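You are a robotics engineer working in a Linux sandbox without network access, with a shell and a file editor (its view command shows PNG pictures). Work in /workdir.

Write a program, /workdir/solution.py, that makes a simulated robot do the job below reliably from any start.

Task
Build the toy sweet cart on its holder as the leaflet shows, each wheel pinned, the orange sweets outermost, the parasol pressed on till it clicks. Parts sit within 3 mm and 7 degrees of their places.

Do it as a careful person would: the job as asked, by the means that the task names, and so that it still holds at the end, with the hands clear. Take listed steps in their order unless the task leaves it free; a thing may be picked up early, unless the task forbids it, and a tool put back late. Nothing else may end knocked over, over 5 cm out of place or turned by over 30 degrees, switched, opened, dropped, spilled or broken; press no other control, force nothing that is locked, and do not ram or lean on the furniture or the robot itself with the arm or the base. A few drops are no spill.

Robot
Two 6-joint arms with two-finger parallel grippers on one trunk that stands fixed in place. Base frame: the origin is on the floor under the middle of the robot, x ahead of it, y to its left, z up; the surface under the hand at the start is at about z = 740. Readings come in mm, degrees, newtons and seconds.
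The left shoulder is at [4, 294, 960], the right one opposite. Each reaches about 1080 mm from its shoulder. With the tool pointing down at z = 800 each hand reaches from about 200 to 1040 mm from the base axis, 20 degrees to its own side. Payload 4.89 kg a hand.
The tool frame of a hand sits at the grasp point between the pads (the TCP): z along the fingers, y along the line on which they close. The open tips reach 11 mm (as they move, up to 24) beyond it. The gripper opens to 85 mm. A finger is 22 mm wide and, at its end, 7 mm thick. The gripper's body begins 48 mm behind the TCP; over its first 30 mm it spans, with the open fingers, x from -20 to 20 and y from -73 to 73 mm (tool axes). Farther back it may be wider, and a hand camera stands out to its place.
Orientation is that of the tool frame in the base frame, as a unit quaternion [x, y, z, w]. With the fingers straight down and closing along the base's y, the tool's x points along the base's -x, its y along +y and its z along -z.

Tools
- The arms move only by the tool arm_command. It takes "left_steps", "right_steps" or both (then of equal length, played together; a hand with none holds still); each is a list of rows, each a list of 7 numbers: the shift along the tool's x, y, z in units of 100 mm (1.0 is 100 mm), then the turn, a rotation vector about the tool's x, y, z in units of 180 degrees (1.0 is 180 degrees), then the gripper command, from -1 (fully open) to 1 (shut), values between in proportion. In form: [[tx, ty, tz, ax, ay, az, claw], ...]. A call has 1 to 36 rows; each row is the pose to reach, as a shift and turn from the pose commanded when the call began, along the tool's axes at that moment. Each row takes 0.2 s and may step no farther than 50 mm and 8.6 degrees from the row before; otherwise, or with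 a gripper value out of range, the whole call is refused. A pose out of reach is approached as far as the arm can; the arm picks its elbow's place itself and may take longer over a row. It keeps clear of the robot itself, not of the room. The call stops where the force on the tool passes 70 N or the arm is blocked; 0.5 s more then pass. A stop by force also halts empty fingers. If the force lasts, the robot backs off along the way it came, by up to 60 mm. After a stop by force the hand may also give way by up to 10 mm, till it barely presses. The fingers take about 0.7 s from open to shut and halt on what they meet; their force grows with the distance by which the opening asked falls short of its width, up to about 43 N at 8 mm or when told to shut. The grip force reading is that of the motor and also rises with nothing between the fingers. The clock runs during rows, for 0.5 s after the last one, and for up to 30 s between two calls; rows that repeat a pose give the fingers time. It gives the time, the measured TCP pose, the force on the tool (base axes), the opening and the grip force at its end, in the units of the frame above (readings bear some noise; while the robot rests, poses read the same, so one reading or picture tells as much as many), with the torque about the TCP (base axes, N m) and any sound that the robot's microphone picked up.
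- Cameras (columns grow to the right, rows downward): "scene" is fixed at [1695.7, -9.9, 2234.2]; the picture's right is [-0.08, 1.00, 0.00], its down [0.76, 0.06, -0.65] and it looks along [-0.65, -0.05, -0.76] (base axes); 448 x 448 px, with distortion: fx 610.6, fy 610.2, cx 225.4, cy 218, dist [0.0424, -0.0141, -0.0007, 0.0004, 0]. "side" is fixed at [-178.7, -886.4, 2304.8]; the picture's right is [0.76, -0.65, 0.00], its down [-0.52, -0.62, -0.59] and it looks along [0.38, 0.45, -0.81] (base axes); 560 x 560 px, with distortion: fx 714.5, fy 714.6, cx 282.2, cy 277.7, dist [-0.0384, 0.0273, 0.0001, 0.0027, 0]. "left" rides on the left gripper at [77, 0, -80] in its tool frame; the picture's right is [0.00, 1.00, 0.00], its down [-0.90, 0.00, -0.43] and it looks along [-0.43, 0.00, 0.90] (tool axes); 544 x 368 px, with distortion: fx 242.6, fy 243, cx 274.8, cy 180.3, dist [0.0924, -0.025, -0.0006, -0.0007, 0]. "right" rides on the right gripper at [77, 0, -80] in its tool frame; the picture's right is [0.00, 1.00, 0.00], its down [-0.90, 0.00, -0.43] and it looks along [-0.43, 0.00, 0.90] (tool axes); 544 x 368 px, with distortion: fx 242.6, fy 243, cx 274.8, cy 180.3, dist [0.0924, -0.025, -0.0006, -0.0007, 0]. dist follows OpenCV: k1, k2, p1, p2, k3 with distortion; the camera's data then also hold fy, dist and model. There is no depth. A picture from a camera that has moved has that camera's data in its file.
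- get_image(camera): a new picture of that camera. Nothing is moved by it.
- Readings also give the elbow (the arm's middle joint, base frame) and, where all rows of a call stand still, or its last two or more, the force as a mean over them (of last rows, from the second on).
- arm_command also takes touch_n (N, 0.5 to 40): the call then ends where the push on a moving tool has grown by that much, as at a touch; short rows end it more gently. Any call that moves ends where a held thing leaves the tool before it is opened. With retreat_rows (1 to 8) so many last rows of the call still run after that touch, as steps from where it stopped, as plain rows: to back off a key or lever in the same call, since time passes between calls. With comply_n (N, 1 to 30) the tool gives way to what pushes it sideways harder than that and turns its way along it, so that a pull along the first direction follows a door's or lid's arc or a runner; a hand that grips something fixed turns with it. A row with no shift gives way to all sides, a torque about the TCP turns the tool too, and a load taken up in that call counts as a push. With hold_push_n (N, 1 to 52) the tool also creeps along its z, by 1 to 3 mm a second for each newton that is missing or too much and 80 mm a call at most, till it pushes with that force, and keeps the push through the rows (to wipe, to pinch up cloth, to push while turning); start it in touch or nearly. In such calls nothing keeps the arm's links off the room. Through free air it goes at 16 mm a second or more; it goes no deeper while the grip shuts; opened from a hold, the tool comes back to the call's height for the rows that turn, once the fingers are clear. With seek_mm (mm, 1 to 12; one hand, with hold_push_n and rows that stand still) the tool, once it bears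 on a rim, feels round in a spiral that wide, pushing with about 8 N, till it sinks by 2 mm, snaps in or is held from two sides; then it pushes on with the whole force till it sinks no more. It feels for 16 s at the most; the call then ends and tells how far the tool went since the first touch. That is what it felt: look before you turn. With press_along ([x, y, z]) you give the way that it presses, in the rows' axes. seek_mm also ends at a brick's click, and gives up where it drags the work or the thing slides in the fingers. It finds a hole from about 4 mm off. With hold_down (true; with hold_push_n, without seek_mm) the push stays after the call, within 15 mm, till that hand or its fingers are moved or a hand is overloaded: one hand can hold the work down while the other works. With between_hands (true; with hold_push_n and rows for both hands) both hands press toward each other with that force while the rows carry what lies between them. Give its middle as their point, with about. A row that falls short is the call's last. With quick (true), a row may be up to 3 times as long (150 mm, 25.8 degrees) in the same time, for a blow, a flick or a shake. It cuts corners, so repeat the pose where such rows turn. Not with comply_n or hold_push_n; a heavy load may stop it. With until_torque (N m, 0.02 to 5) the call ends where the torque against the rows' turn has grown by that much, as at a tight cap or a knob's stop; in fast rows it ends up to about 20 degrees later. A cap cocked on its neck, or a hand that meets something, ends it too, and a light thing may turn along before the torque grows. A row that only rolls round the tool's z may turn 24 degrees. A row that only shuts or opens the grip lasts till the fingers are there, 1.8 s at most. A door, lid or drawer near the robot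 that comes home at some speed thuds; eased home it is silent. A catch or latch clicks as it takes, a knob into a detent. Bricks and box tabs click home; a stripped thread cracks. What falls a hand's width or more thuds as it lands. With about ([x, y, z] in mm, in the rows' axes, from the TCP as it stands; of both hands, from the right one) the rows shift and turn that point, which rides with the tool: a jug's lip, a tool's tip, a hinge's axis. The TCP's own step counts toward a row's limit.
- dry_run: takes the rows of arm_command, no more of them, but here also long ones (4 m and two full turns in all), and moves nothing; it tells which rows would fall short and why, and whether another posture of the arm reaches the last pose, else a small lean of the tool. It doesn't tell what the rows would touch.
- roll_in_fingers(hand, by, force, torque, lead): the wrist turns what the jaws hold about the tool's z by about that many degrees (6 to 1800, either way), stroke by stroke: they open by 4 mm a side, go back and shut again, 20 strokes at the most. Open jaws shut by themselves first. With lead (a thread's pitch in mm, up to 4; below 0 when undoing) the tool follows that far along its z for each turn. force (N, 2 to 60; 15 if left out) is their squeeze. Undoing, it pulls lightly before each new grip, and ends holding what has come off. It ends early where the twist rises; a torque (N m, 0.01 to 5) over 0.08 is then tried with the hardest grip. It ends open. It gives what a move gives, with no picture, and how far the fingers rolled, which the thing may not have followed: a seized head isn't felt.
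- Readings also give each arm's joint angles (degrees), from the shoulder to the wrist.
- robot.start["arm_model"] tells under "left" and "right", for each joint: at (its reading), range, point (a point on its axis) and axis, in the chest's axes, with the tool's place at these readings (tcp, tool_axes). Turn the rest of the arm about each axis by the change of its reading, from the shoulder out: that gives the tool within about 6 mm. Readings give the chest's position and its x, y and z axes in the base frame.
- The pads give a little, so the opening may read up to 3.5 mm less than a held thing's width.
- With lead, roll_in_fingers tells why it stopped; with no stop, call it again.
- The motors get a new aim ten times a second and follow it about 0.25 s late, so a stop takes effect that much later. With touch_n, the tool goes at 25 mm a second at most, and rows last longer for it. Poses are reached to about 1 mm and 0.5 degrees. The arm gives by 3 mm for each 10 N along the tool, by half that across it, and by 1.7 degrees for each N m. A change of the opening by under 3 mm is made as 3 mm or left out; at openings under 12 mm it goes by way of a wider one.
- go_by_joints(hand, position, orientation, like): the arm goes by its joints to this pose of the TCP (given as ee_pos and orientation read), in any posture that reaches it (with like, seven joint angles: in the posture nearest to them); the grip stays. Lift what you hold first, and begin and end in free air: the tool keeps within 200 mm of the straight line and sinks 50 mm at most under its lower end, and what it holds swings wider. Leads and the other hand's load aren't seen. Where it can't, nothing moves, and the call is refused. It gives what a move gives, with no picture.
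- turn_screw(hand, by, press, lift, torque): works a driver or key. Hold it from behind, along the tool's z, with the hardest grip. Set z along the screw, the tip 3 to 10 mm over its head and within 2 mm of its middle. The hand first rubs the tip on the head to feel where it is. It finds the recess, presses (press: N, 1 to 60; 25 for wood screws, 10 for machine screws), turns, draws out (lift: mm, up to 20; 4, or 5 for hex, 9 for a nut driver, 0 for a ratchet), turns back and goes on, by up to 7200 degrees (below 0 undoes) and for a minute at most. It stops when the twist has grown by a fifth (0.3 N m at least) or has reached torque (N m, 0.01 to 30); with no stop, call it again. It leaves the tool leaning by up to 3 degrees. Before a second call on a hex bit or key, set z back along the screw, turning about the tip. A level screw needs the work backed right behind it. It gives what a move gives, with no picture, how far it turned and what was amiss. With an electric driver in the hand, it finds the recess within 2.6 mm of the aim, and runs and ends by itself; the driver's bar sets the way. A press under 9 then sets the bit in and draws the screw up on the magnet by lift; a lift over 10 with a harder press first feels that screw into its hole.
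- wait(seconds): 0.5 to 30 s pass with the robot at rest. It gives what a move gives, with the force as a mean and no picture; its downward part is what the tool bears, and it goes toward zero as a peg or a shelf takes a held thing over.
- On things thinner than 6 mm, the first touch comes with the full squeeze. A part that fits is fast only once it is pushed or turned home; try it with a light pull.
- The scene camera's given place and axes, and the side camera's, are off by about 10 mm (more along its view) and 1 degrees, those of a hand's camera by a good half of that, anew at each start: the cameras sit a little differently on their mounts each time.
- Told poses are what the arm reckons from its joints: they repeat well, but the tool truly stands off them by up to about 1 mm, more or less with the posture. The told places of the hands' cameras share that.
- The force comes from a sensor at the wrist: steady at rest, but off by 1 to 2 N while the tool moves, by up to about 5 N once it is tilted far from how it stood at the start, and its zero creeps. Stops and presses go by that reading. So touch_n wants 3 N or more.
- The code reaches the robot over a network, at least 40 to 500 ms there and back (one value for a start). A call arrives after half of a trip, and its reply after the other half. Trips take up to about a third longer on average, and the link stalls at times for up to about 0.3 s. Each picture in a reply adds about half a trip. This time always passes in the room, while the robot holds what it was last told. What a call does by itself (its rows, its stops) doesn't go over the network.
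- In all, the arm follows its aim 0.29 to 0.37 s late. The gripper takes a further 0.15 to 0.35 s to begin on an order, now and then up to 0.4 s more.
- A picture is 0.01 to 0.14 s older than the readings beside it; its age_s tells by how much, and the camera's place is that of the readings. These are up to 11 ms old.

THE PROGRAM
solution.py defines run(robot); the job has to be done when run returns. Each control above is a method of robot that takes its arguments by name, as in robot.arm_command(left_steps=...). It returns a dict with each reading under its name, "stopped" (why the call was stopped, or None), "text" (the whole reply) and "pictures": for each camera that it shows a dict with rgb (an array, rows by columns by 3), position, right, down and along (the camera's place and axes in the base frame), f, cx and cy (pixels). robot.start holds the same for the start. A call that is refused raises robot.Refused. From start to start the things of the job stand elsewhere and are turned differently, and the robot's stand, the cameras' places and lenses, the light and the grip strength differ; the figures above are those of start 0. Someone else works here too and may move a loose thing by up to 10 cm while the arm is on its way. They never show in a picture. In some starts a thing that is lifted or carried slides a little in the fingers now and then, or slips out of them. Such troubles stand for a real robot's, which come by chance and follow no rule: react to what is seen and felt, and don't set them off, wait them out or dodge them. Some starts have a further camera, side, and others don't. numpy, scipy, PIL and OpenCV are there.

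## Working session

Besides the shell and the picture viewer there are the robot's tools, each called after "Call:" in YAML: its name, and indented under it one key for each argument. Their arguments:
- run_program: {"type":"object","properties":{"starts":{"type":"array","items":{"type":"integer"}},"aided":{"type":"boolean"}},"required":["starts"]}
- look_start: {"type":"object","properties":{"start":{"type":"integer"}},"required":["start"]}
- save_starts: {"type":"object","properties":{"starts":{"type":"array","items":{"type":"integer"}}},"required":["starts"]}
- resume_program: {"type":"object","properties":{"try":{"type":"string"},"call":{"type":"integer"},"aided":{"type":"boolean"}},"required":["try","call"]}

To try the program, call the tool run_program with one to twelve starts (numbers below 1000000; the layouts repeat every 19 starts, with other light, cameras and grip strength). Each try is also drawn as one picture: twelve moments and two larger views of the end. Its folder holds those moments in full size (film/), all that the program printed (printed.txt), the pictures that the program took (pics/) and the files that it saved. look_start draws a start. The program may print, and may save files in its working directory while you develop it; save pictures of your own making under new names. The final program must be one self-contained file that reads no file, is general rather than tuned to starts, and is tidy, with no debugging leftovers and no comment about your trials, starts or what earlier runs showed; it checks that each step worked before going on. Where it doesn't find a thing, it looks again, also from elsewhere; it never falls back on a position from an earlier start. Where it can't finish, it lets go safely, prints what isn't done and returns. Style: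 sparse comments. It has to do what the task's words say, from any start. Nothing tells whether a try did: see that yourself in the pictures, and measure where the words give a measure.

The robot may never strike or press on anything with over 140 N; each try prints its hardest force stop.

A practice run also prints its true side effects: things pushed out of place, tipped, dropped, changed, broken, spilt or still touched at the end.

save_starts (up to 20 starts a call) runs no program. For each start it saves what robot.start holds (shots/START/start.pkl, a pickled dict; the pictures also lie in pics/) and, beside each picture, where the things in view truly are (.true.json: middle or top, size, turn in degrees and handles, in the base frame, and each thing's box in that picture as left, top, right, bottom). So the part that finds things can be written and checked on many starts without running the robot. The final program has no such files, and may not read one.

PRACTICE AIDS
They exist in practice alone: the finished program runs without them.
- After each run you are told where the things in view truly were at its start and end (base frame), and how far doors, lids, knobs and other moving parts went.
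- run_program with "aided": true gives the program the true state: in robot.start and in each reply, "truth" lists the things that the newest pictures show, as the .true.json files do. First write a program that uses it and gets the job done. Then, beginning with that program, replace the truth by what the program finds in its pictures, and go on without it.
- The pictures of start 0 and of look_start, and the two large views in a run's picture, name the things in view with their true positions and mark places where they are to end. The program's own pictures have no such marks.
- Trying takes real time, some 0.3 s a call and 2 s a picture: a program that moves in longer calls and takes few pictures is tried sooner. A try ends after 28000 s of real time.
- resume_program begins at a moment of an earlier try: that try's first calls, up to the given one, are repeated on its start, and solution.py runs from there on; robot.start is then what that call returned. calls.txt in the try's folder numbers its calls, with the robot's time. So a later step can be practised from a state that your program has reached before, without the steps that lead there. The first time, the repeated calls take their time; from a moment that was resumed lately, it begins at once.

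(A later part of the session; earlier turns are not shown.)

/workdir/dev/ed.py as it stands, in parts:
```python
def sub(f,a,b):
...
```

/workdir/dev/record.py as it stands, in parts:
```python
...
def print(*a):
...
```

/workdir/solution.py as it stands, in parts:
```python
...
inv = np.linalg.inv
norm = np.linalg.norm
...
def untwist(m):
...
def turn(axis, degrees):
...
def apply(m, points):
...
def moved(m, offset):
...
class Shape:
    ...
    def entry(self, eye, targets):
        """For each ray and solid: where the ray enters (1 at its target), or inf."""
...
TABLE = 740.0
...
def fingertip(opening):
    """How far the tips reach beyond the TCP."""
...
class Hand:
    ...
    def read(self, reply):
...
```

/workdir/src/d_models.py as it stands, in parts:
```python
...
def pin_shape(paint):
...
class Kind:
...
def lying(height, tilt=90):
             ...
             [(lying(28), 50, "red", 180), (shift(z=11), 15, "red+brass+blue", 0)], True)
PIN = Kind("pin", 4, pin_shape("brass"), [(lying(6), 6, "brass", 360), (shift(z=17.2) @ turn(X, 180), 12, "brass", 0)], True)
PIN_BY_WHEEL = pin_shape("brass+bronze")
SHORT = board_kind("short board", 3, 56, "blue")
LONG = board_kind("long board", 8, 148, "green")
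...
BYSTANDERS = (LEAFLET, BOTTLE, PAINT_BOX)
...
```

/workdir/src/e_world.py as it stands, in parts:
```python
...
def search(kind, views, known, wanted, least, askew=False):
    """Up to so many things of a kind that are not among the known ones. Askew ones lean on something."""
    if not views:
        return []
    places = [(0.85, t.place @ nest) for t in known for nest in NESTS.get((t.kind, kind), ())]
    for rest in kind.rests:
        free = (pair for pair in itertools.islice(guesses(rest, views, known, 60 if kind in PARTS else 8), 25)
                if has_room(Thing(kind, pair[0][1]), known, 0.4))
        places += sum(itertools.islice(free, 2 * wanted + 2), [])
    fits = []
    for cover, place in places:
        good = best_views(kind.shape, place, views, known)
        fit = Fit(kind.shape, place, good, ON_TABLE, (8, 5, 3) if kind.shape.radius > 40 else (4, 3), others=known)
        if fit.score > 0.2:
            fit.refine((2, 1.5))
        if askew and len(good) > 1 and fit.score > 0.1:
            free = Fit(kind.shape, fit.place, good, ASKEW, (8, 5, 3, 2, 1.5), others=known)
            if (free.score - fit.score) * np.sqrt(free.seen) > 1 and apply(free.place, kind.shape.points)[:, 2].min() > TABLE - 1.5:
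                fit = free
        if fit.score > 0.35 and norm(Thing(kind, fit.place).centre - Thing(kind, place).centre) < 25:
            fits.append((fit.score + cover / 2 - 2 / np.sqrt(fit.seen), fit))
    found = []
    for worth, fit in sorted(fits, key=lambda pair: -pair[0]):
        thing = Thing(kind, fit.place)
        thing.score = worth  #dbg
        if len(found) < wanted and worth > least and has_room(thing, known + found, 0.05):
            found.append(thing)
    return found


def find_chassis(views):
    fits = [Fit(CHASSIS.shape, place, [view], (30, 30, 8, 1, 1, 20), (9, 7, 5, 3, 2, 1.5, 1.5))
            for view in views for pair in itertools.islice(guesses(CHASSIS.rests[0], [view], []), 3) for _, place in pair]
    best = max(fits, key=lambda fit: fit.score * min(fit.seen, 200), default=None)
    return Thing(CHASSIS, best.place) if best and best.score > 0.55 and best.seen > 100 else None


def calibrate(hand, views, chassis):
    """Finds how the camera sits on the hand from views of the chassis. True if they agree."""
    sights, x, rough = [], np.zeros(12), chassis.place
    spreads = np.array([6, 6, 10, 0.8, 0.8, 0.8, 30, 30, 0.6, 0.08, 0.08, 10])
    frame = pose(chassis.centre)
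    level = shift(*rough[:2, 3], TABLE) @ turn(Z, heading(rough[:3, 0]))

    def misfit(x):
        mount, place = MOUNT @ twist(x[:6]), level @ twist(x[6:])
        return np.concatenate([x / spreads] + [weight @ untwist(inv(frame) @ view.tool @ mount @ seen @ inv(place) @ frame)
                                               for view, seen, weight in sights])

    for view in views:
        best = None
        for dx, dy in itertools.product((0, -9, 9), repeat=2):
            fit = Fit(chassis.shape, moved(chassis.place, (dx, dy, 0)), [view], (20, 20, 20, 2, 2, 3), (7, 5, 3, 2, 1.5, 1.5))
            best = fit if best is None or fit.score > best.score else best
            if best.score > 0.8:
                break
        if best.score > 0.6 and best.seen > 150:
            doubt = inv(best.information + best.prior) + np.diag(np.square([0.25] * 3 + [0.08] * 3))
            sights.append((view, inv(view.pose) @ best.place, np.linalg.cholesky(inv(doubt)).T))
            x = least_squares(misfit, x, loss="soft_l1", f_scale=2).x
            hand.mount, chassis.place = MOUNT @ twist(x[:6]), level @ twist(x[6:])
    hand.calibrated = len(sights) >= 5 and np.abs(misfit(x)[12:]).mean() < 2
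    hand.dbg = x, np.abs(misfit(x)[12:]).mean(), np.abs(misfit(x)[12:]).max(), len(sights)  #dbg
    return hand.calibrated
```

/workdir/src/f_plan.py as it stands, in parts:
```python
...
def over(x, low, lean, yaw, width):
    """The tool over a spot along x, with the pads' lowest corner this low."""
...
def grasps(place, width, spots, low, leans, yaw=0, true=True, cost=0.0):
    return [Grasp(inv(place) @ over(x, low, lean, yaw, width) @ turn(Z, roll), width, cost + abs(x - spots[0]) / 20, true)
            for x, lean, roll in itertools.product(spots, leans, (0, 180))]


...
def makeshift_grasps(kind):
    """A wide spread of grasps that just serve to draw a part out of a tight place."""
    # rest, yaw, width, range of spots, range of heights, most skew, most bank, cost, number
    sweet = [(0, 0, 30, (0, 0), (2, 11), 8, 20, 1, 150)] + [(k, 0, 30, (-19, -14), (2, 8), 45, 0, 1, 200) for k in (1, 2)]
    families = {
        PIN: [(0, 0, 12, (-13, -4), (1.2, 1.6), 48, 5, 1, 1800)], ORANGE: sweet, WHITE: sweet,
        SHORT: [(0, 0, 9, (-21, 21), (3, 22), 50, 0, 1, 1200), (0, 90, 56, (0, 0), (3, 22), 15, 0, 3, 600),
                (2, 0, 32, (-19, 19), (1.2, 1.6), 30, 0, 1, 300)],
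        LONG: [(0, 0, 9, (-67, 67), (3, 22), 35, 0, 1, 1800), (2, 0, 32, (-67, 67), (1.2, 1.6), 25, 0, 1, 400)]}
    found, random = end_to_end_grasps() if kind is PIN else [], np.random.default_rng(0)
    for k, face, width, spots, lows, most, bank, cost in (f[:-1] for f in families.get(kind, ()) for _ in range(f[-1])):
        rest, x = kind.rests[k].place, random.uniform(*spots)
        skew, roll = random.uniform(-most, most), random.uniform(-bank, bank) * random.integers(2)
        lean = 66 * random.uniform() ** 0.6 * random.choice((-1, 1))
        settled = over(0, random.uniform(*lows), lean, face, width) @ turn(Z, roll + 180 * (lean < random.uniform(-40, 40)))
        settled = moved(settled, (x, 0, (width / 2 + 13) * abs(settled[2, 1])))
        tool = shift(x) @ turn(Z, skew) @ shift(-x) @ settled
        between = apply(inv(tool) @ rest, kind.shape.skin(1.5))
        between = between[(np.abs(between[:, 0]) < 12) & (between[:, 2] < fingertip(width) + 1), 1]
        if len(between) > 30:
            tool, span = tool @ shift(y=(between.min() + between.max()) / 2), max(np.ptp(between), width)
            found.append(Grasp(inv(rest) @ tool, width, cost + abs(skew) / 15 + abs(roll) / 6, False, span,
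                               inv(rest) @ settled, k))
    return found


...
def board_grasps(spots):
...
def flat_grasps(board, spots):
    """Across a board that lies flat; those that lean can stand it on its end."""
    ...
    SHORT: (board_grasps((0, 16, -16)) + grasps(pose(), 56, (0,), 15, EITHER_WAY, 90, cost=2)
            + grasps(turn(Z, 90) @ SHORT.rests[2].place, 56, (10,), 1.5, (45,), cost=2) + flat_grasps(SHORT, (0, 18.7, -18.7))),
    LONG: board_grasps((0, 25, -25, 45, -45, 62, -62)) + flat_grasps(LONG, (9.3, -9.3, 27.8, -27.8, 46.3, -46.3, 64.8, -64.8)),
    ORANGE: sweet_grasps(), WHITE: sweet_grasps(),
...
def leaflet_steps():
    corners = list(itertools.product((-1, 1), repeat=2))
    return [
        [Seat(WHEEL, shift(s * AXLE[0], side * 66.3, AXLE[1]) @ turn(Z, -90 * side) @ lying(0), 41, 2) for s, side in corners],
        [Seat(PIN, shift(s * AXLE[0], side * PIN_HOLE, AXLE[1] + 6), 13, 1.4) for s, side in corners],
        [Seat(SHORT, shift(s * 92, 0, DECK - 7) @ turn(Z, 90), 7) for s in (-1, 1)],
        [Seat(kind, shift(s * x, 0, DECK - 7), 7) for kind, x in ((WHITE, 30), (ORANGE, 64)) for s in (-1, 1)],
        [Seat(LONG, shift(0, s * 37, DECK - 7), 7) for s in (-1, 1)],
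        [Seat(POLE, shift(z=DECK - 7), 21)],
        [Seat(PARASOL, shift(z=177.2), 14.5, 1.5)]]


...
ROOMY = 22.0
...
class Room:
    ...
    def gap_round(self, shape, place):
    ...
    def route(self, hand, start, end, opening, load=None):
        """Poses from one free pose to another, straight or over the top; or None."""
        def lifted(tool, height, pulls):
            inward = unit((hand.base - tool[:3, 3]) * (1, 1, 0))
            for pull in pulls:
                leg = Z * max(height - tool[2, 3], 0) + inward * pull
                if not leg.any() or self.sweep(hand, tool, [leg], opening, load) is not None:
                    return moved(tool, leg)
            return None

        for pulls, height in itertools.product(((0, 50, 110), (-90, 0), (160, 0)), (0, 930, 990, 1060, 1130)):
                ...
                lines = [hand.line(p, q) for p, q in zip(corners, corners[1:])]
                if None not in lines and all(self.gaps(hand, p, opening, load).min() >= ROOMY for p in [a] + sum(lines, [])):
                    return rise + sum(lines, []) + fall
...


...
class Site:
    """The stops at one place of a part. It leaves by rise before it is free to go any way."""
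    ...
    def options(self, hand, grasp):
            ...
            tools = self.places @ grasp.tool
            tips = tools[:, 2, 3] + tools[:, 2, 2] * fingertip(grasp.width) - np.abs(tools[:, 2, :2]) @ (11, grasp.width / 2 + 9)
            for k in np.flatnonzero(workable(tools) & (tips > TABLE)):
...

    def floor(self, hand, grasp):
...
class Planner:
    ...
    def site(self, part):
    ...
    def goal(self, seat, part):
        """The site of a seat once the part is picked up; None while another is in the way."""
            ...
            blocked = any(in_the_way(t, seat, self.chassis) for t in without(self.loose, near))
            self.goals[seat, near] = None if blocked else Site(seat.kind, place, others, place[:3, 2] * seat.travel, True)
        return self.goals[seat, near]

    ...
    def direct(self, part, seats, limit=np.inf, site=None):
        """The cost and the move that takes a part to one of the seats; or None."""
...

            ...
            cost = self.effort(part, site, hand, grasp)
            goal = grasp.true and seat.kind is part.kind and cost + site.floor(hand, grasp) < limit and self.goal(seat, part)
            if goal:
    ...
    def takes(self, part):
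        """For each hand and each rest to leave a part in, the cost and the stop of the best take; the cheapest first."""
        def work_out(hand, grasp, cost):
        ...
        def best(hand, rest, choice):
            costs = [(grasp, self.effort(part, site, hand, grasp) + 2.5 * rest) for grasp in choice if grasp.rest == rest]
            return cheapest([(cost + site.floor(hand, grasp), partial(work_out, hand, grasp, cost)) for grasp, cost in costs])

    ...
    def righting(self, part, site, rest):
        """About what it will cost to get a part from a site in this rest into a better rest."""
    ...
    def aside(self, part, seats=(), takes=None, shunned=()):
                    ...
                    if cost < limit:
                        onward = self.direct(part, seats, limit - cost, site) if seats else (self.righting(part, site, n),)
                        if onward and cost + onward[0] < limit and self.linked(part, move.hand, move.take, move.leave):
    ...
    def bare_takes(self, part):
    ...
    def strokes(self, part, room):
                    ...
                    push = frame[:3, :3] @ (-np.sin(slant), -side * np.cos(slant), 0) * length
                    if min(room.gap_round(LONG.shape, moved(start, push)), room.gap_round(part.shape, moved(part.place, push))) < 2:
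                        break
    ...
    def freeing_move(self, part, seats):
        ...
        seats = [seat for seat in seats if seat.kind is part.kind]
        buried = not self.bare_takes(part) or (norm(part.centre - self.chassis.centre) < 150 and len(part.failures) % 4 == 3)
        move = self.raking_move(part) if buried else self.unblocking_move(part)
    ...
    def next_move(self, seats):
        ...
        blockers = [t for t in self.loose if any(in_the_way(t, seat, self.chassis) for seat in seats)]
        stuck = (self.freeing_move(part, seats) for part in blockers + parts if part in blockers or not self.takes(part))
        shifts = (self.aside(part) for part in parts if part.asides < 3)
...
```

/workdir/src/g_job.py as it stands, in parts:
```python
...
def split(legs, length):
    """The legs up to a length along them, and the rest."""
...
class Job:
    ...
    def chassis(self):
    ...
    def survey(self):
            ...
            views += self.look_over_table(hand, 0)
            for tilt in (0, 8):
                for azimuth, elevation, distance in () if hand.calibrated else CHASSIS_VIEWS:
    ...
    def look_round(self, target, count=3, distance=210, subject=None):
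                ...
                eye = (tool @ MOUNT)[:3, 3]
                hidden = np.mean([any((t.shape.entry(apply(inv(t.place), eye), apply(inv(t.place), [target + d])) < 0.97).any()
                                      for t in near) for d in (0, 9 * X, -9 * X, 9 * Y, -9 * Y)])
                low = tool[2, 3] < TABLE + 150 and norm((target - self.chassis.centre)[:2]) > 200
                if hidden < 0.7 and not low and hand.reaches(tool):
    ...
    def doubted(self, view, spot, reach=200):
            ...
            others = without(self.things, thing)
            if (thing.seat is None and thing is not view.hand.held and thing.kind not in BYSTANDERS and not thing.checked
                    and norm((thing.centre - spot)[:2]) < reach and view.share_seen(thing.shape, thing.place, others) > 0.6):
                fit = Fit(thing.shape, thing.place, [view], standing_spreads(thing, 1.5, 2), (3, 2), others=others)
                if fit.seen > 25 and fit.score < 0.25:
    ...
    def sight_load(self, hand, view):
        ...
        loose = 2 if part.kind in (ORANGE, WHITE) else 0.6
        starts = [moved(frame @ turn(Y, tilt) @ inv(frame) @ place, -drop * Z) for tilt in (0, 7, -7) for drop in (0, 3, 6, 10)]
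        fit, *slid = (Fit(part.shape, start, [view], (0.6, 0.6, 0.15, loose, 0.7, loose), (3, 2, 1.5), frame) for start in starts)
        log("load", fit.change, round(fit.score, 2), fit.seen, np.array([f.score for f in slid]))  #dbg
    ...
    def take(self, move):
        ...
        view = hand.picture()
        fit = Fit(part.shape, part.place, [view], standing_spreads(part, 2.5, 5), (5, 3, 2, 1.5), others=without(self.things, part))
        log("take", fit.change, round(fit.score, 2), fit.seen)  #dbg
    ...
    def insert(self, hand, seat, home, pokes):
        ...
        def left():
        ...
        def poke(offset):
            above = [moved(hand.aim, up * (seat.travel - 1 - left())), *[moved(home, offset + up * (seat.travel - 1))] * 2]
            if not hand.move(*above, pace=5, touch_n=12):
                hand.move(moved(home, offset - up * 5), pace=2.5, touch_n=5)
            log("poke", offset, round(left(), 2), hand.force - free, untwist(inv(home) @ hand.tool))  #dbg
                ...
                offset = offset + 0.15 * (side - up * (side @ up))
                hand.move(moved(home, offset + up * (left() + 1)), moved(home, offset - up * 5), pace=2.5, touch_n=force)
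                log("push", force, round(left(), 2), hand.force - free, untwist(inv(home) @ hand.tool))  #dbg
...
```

```bash
cd /workdir && export OMP_NUM_THREADS=1 OPENBLAS_NUM_THREADS=1 && cp solution.py /tmp/before.py && python3 - <<'E'
exec(open('dev/ed.py').read())
def brk(f,a,b,indent):
    sub(f,a+' '+b,a+'\n'+' '*indent+b)
brk('d_models.py','PIN = Kind("pin", 4, pin_shape("brass"),','[(lying(6), 6',11)
sub('e_world.py','''            if (free.score - fit.score) * np.sqrt(free.seen) > 1 and apply(free.place, kind.shape.points)[:, 2].min() > TABLE - 1.5:
''','''            if ((free.score - fit.score) * np.sqrt(free.seen) > 1
                    and apply(free.place, kind.shape.points)[:, 2].min() > TABLE - 1.5):
''')
brk('e_world.py','[view], []), 3)','for _, place in pair]',12)
sub('e_world.py','''        return np.concatenate([x / spreads] + [weight @ untwist(inv(frame) @ view.tool @ mount @ seen @ inv(place) @ frame)
                                               for view, seen, weight in sights])''','''        return np.concatenate([x / spreads] + [
            weight @ untwist(inv(frame) @ view.tool @ mount @ seen @ inv(place) @ frame)
            for view, seen, weight in sights])''')
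brk('e_world.py','(dx, dy, 0)), [view],','(20, 20, 20',22)
brk('f_plan.py','@ turn(Z, roll), width,','cost + abs(x',18)
sub('f_plan.py','''    sweet = [(0, 0, 30, (0, 0), (2, 11), 8, 20, 1, 150)] + [(k, 0, 30, (-19, -14), (2, 8), 45, 0, 1, 200) for k in (1, 2)]''',
'''    sweet = ([(0, 0, 30, (0, 0), (2, 11), 8, 20, 1, 150)]
             + [(k, 0, 30, (-19, -14), (2, 8), 45, 0, 1, 200) for k in (1, 2)])''')
sub('f_plan.py','''        settled = over(0, random.uniform(*lows), lean, face, width) @ turn(Z, roll + 180 * (lean < random.uniform(-40, 40)))''',
'''        settled = (over(0, random.uniform(*lows), lean, face, width)
                   @ turn(Z, roll + 180 * (lean < random.uniform(-40, 40))))''')
brk('f_plan.py','(45,), cost=2)','+ flat_grasps(SHORT',12)
sub('f_plan.py','''    LONG: board_grasps((0, 25, -25, 45, -45, 62, -62)) + flat_grasps(LONG, (9.3, -9.3, 27.8, -27.8, 46.3, -46.3, 64.8, -64.8)),''',
'''    LONG: (board_grasps((0, 25, -25, 45, -45, 62, -62))
           + flat_grasps(LONG, (9.3, -9.3, 27.8, -27.8, 46.3, -46.3, 64.8, -64.8))),''')
brk('f_plan.py','@ lying(0), 41, 2)','for s, side',9)
brk('f_plan.py','load).min() >= ROOMY','for p in [a]',45)
sub('f_plan.py','''            tips = tools[:, 2, 3] + tools[:, 2, 2] * fingertip(grasp.width) - np.abs(tools[:, 2, :2]) @ (11, grasp.width / 2 + 9)''',
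'''            tips = (tools[:, 2, 3] + tools[:, 2, 2] * fingertip(grasp.width)
                    - np.abs(tools[:, 2, :2]) @ (11, grasp.width / 2 + 9))''')
sub('f_plan.py','''            self.goals[seat, near] = None if blocked else Site(seat.kind, place, others, place[:3, 2] * seat.travel, True)''',
'''            self.goals[seat, near] = (None if blocked else
                                      Site(seat.kind, place, others, place[:3, 2] * seat.travel, True))''')
sub('f_plan.py','''            goal = grasp.true and seat.kind is part.kind and cost + site.floor(hand, grasp) < limit and self.goal(seat, part)''',
'''            goal = (grasp.true and seat.kind is part.kind and cost + site.floor(hand, grasp) < limit
                    and self.goal(seat, part))''')
sub('f_plan.py','For each hand and each rest to leave a part in, the cost and the stop of the best take; the cheapest first.','For each hand and each rest to leave a part in, the best take: cost, hand, stop. The cheapest first.')
brk('f_plan.py','+ 2.5 * rest)','for grasp in choice if',21)
brk('f_plan.py','partial(work_out, hand, grasp, cost))','for grasp, cost in costs',29)
sub('f_plan.py','''                        onward = self.direct(part, seats, limit - cost, site) if seats else (self.righting(part, site, n),)''',
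'''                        onward = (self.direct(part, seats, limit - cost, site) if seats
                                  else (self.righting(part, site, n),))''')
brk('f_plan.py','moved(start, push)),','room.gap_round(part',27)
sub('f_plan.py','''        buried = not self.bare_takes(part) or (norm(part.centre - self.chassis.centre) < 150 and len(part.failures) % 4 == 3)''',
'''        buried = (not self.bare_takes(part)
                  or (norm(part.centre - self.chassis.centre) < 150 and len(part.failures) % 4 == 3))''')
brk('f_plan.py','for part in blockers + parts','if part in blockers',17)
sub('g_job.py','''                hidden = np.mean([any((t.shape.entry(apply(inv(t.place), eye), apply(inv(t.place), [target + d])) < 0.97).any()
                                      for t in near) for d in (0, 9 * X, -9 * X, 9 * Y, -9 * Y)])''',
'''                hidden = np.mean([
                    any((t.shape.entry(apply(inv(t.place), eye), apply(inv(t.place), [target + d])) < 0.97).any()
                        for t in near) for d in (0, 9 * X, -9 * X, 9 * Y, -9 * Y)])''')
sub('g_job.py','''not in BYSTANDERS and not thing.checked
                    and norm((thing.centre - spot)[:2]) < reach and view''','''not in BYSTANDERS
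                    and not thing.checked and norm((thing.centre - spot)[:2]) < reach
                    and view''')
brk('g_job.py','-drop * Z)','for tilt in',18)
brk('g_job.py','(3, 2, 1.5), frame)','for start in starts',22)
brk('g_job.py','2.5, 5), (5, 3, 2, 1.5),','others=',18)
brk('g_job.py','(seat.travel - 1 - left())),','*[moved',21)
brk('g_job.py','moved(home, offset - up * 5),','pace=2.5, touch_n=force',26)
E
python3 dev/build.py final; python3 dev/lint.py; awk 'length>120' solution.py; python3 - <<'E'
import ast,difflib
a,b=(ast.unparse(ast.parse(open(f).read())).split('\n') for f in ('/tmp/before.py','/workdir/solution.py'))
print([l for l in difflib.unified_diff(a,b,n=0)][2:])
E
grep -nE '^\s*#|  # ' solution.py; grep -n "dbg\|log(\|open(\|pickle" solution.py; python3 -c "import solution"; cp solution.py /tmp/final1.py
```

```text
unused def run
undefined set()
['@@ -1165 +1165 @@\n', '-        """For each hand and each rest to leave a part in, the cost and the stop of the best take; the cheapest first."""', '+        """For each hand and each rest to leave a part in, the best take: cost, hand, stop. The cheapest first."""']
20:# ---------------------------------------------------------------- geometry
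173:# ---------------------------------------------------------------- the hands
198:        # x from and to, y and z of both ends, half width, rounding, margin
362:        # Rows count from the commanded pose, which the readings scatter about.
404:# ---------------------------------------------------------------- pictures
406:# Hue band in degrees and saturation band.
637:# ---------------------------------------------------------------- the things
792:# Where a part may stand in a rack.
801:# ---------------------------------------------------------------- finding things
960:# ---------------------------------------------------------------- grasps and seats
1016:    # rest, yaw, width, range of spots, range of heights, most skew, most bank, cost, number
1120:# ---------------------------------------------------------------- keeping clear
1228:# ---------------------------------------------------------------- planning a move
1568:# ---------------------------------------------------------------- the job
1605:    # ---- moving
1650:    # ---- looking
1853:    # ---- handling
1959:            # A part that has slid down in the fingers meets both the rim and the bottom early.
1973:        # Within a deep seat, a part that has slid is home without having met the rim.
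1992:        # A poke that misses may tip the part in the fingers, so it is sighted anew after a few.
```

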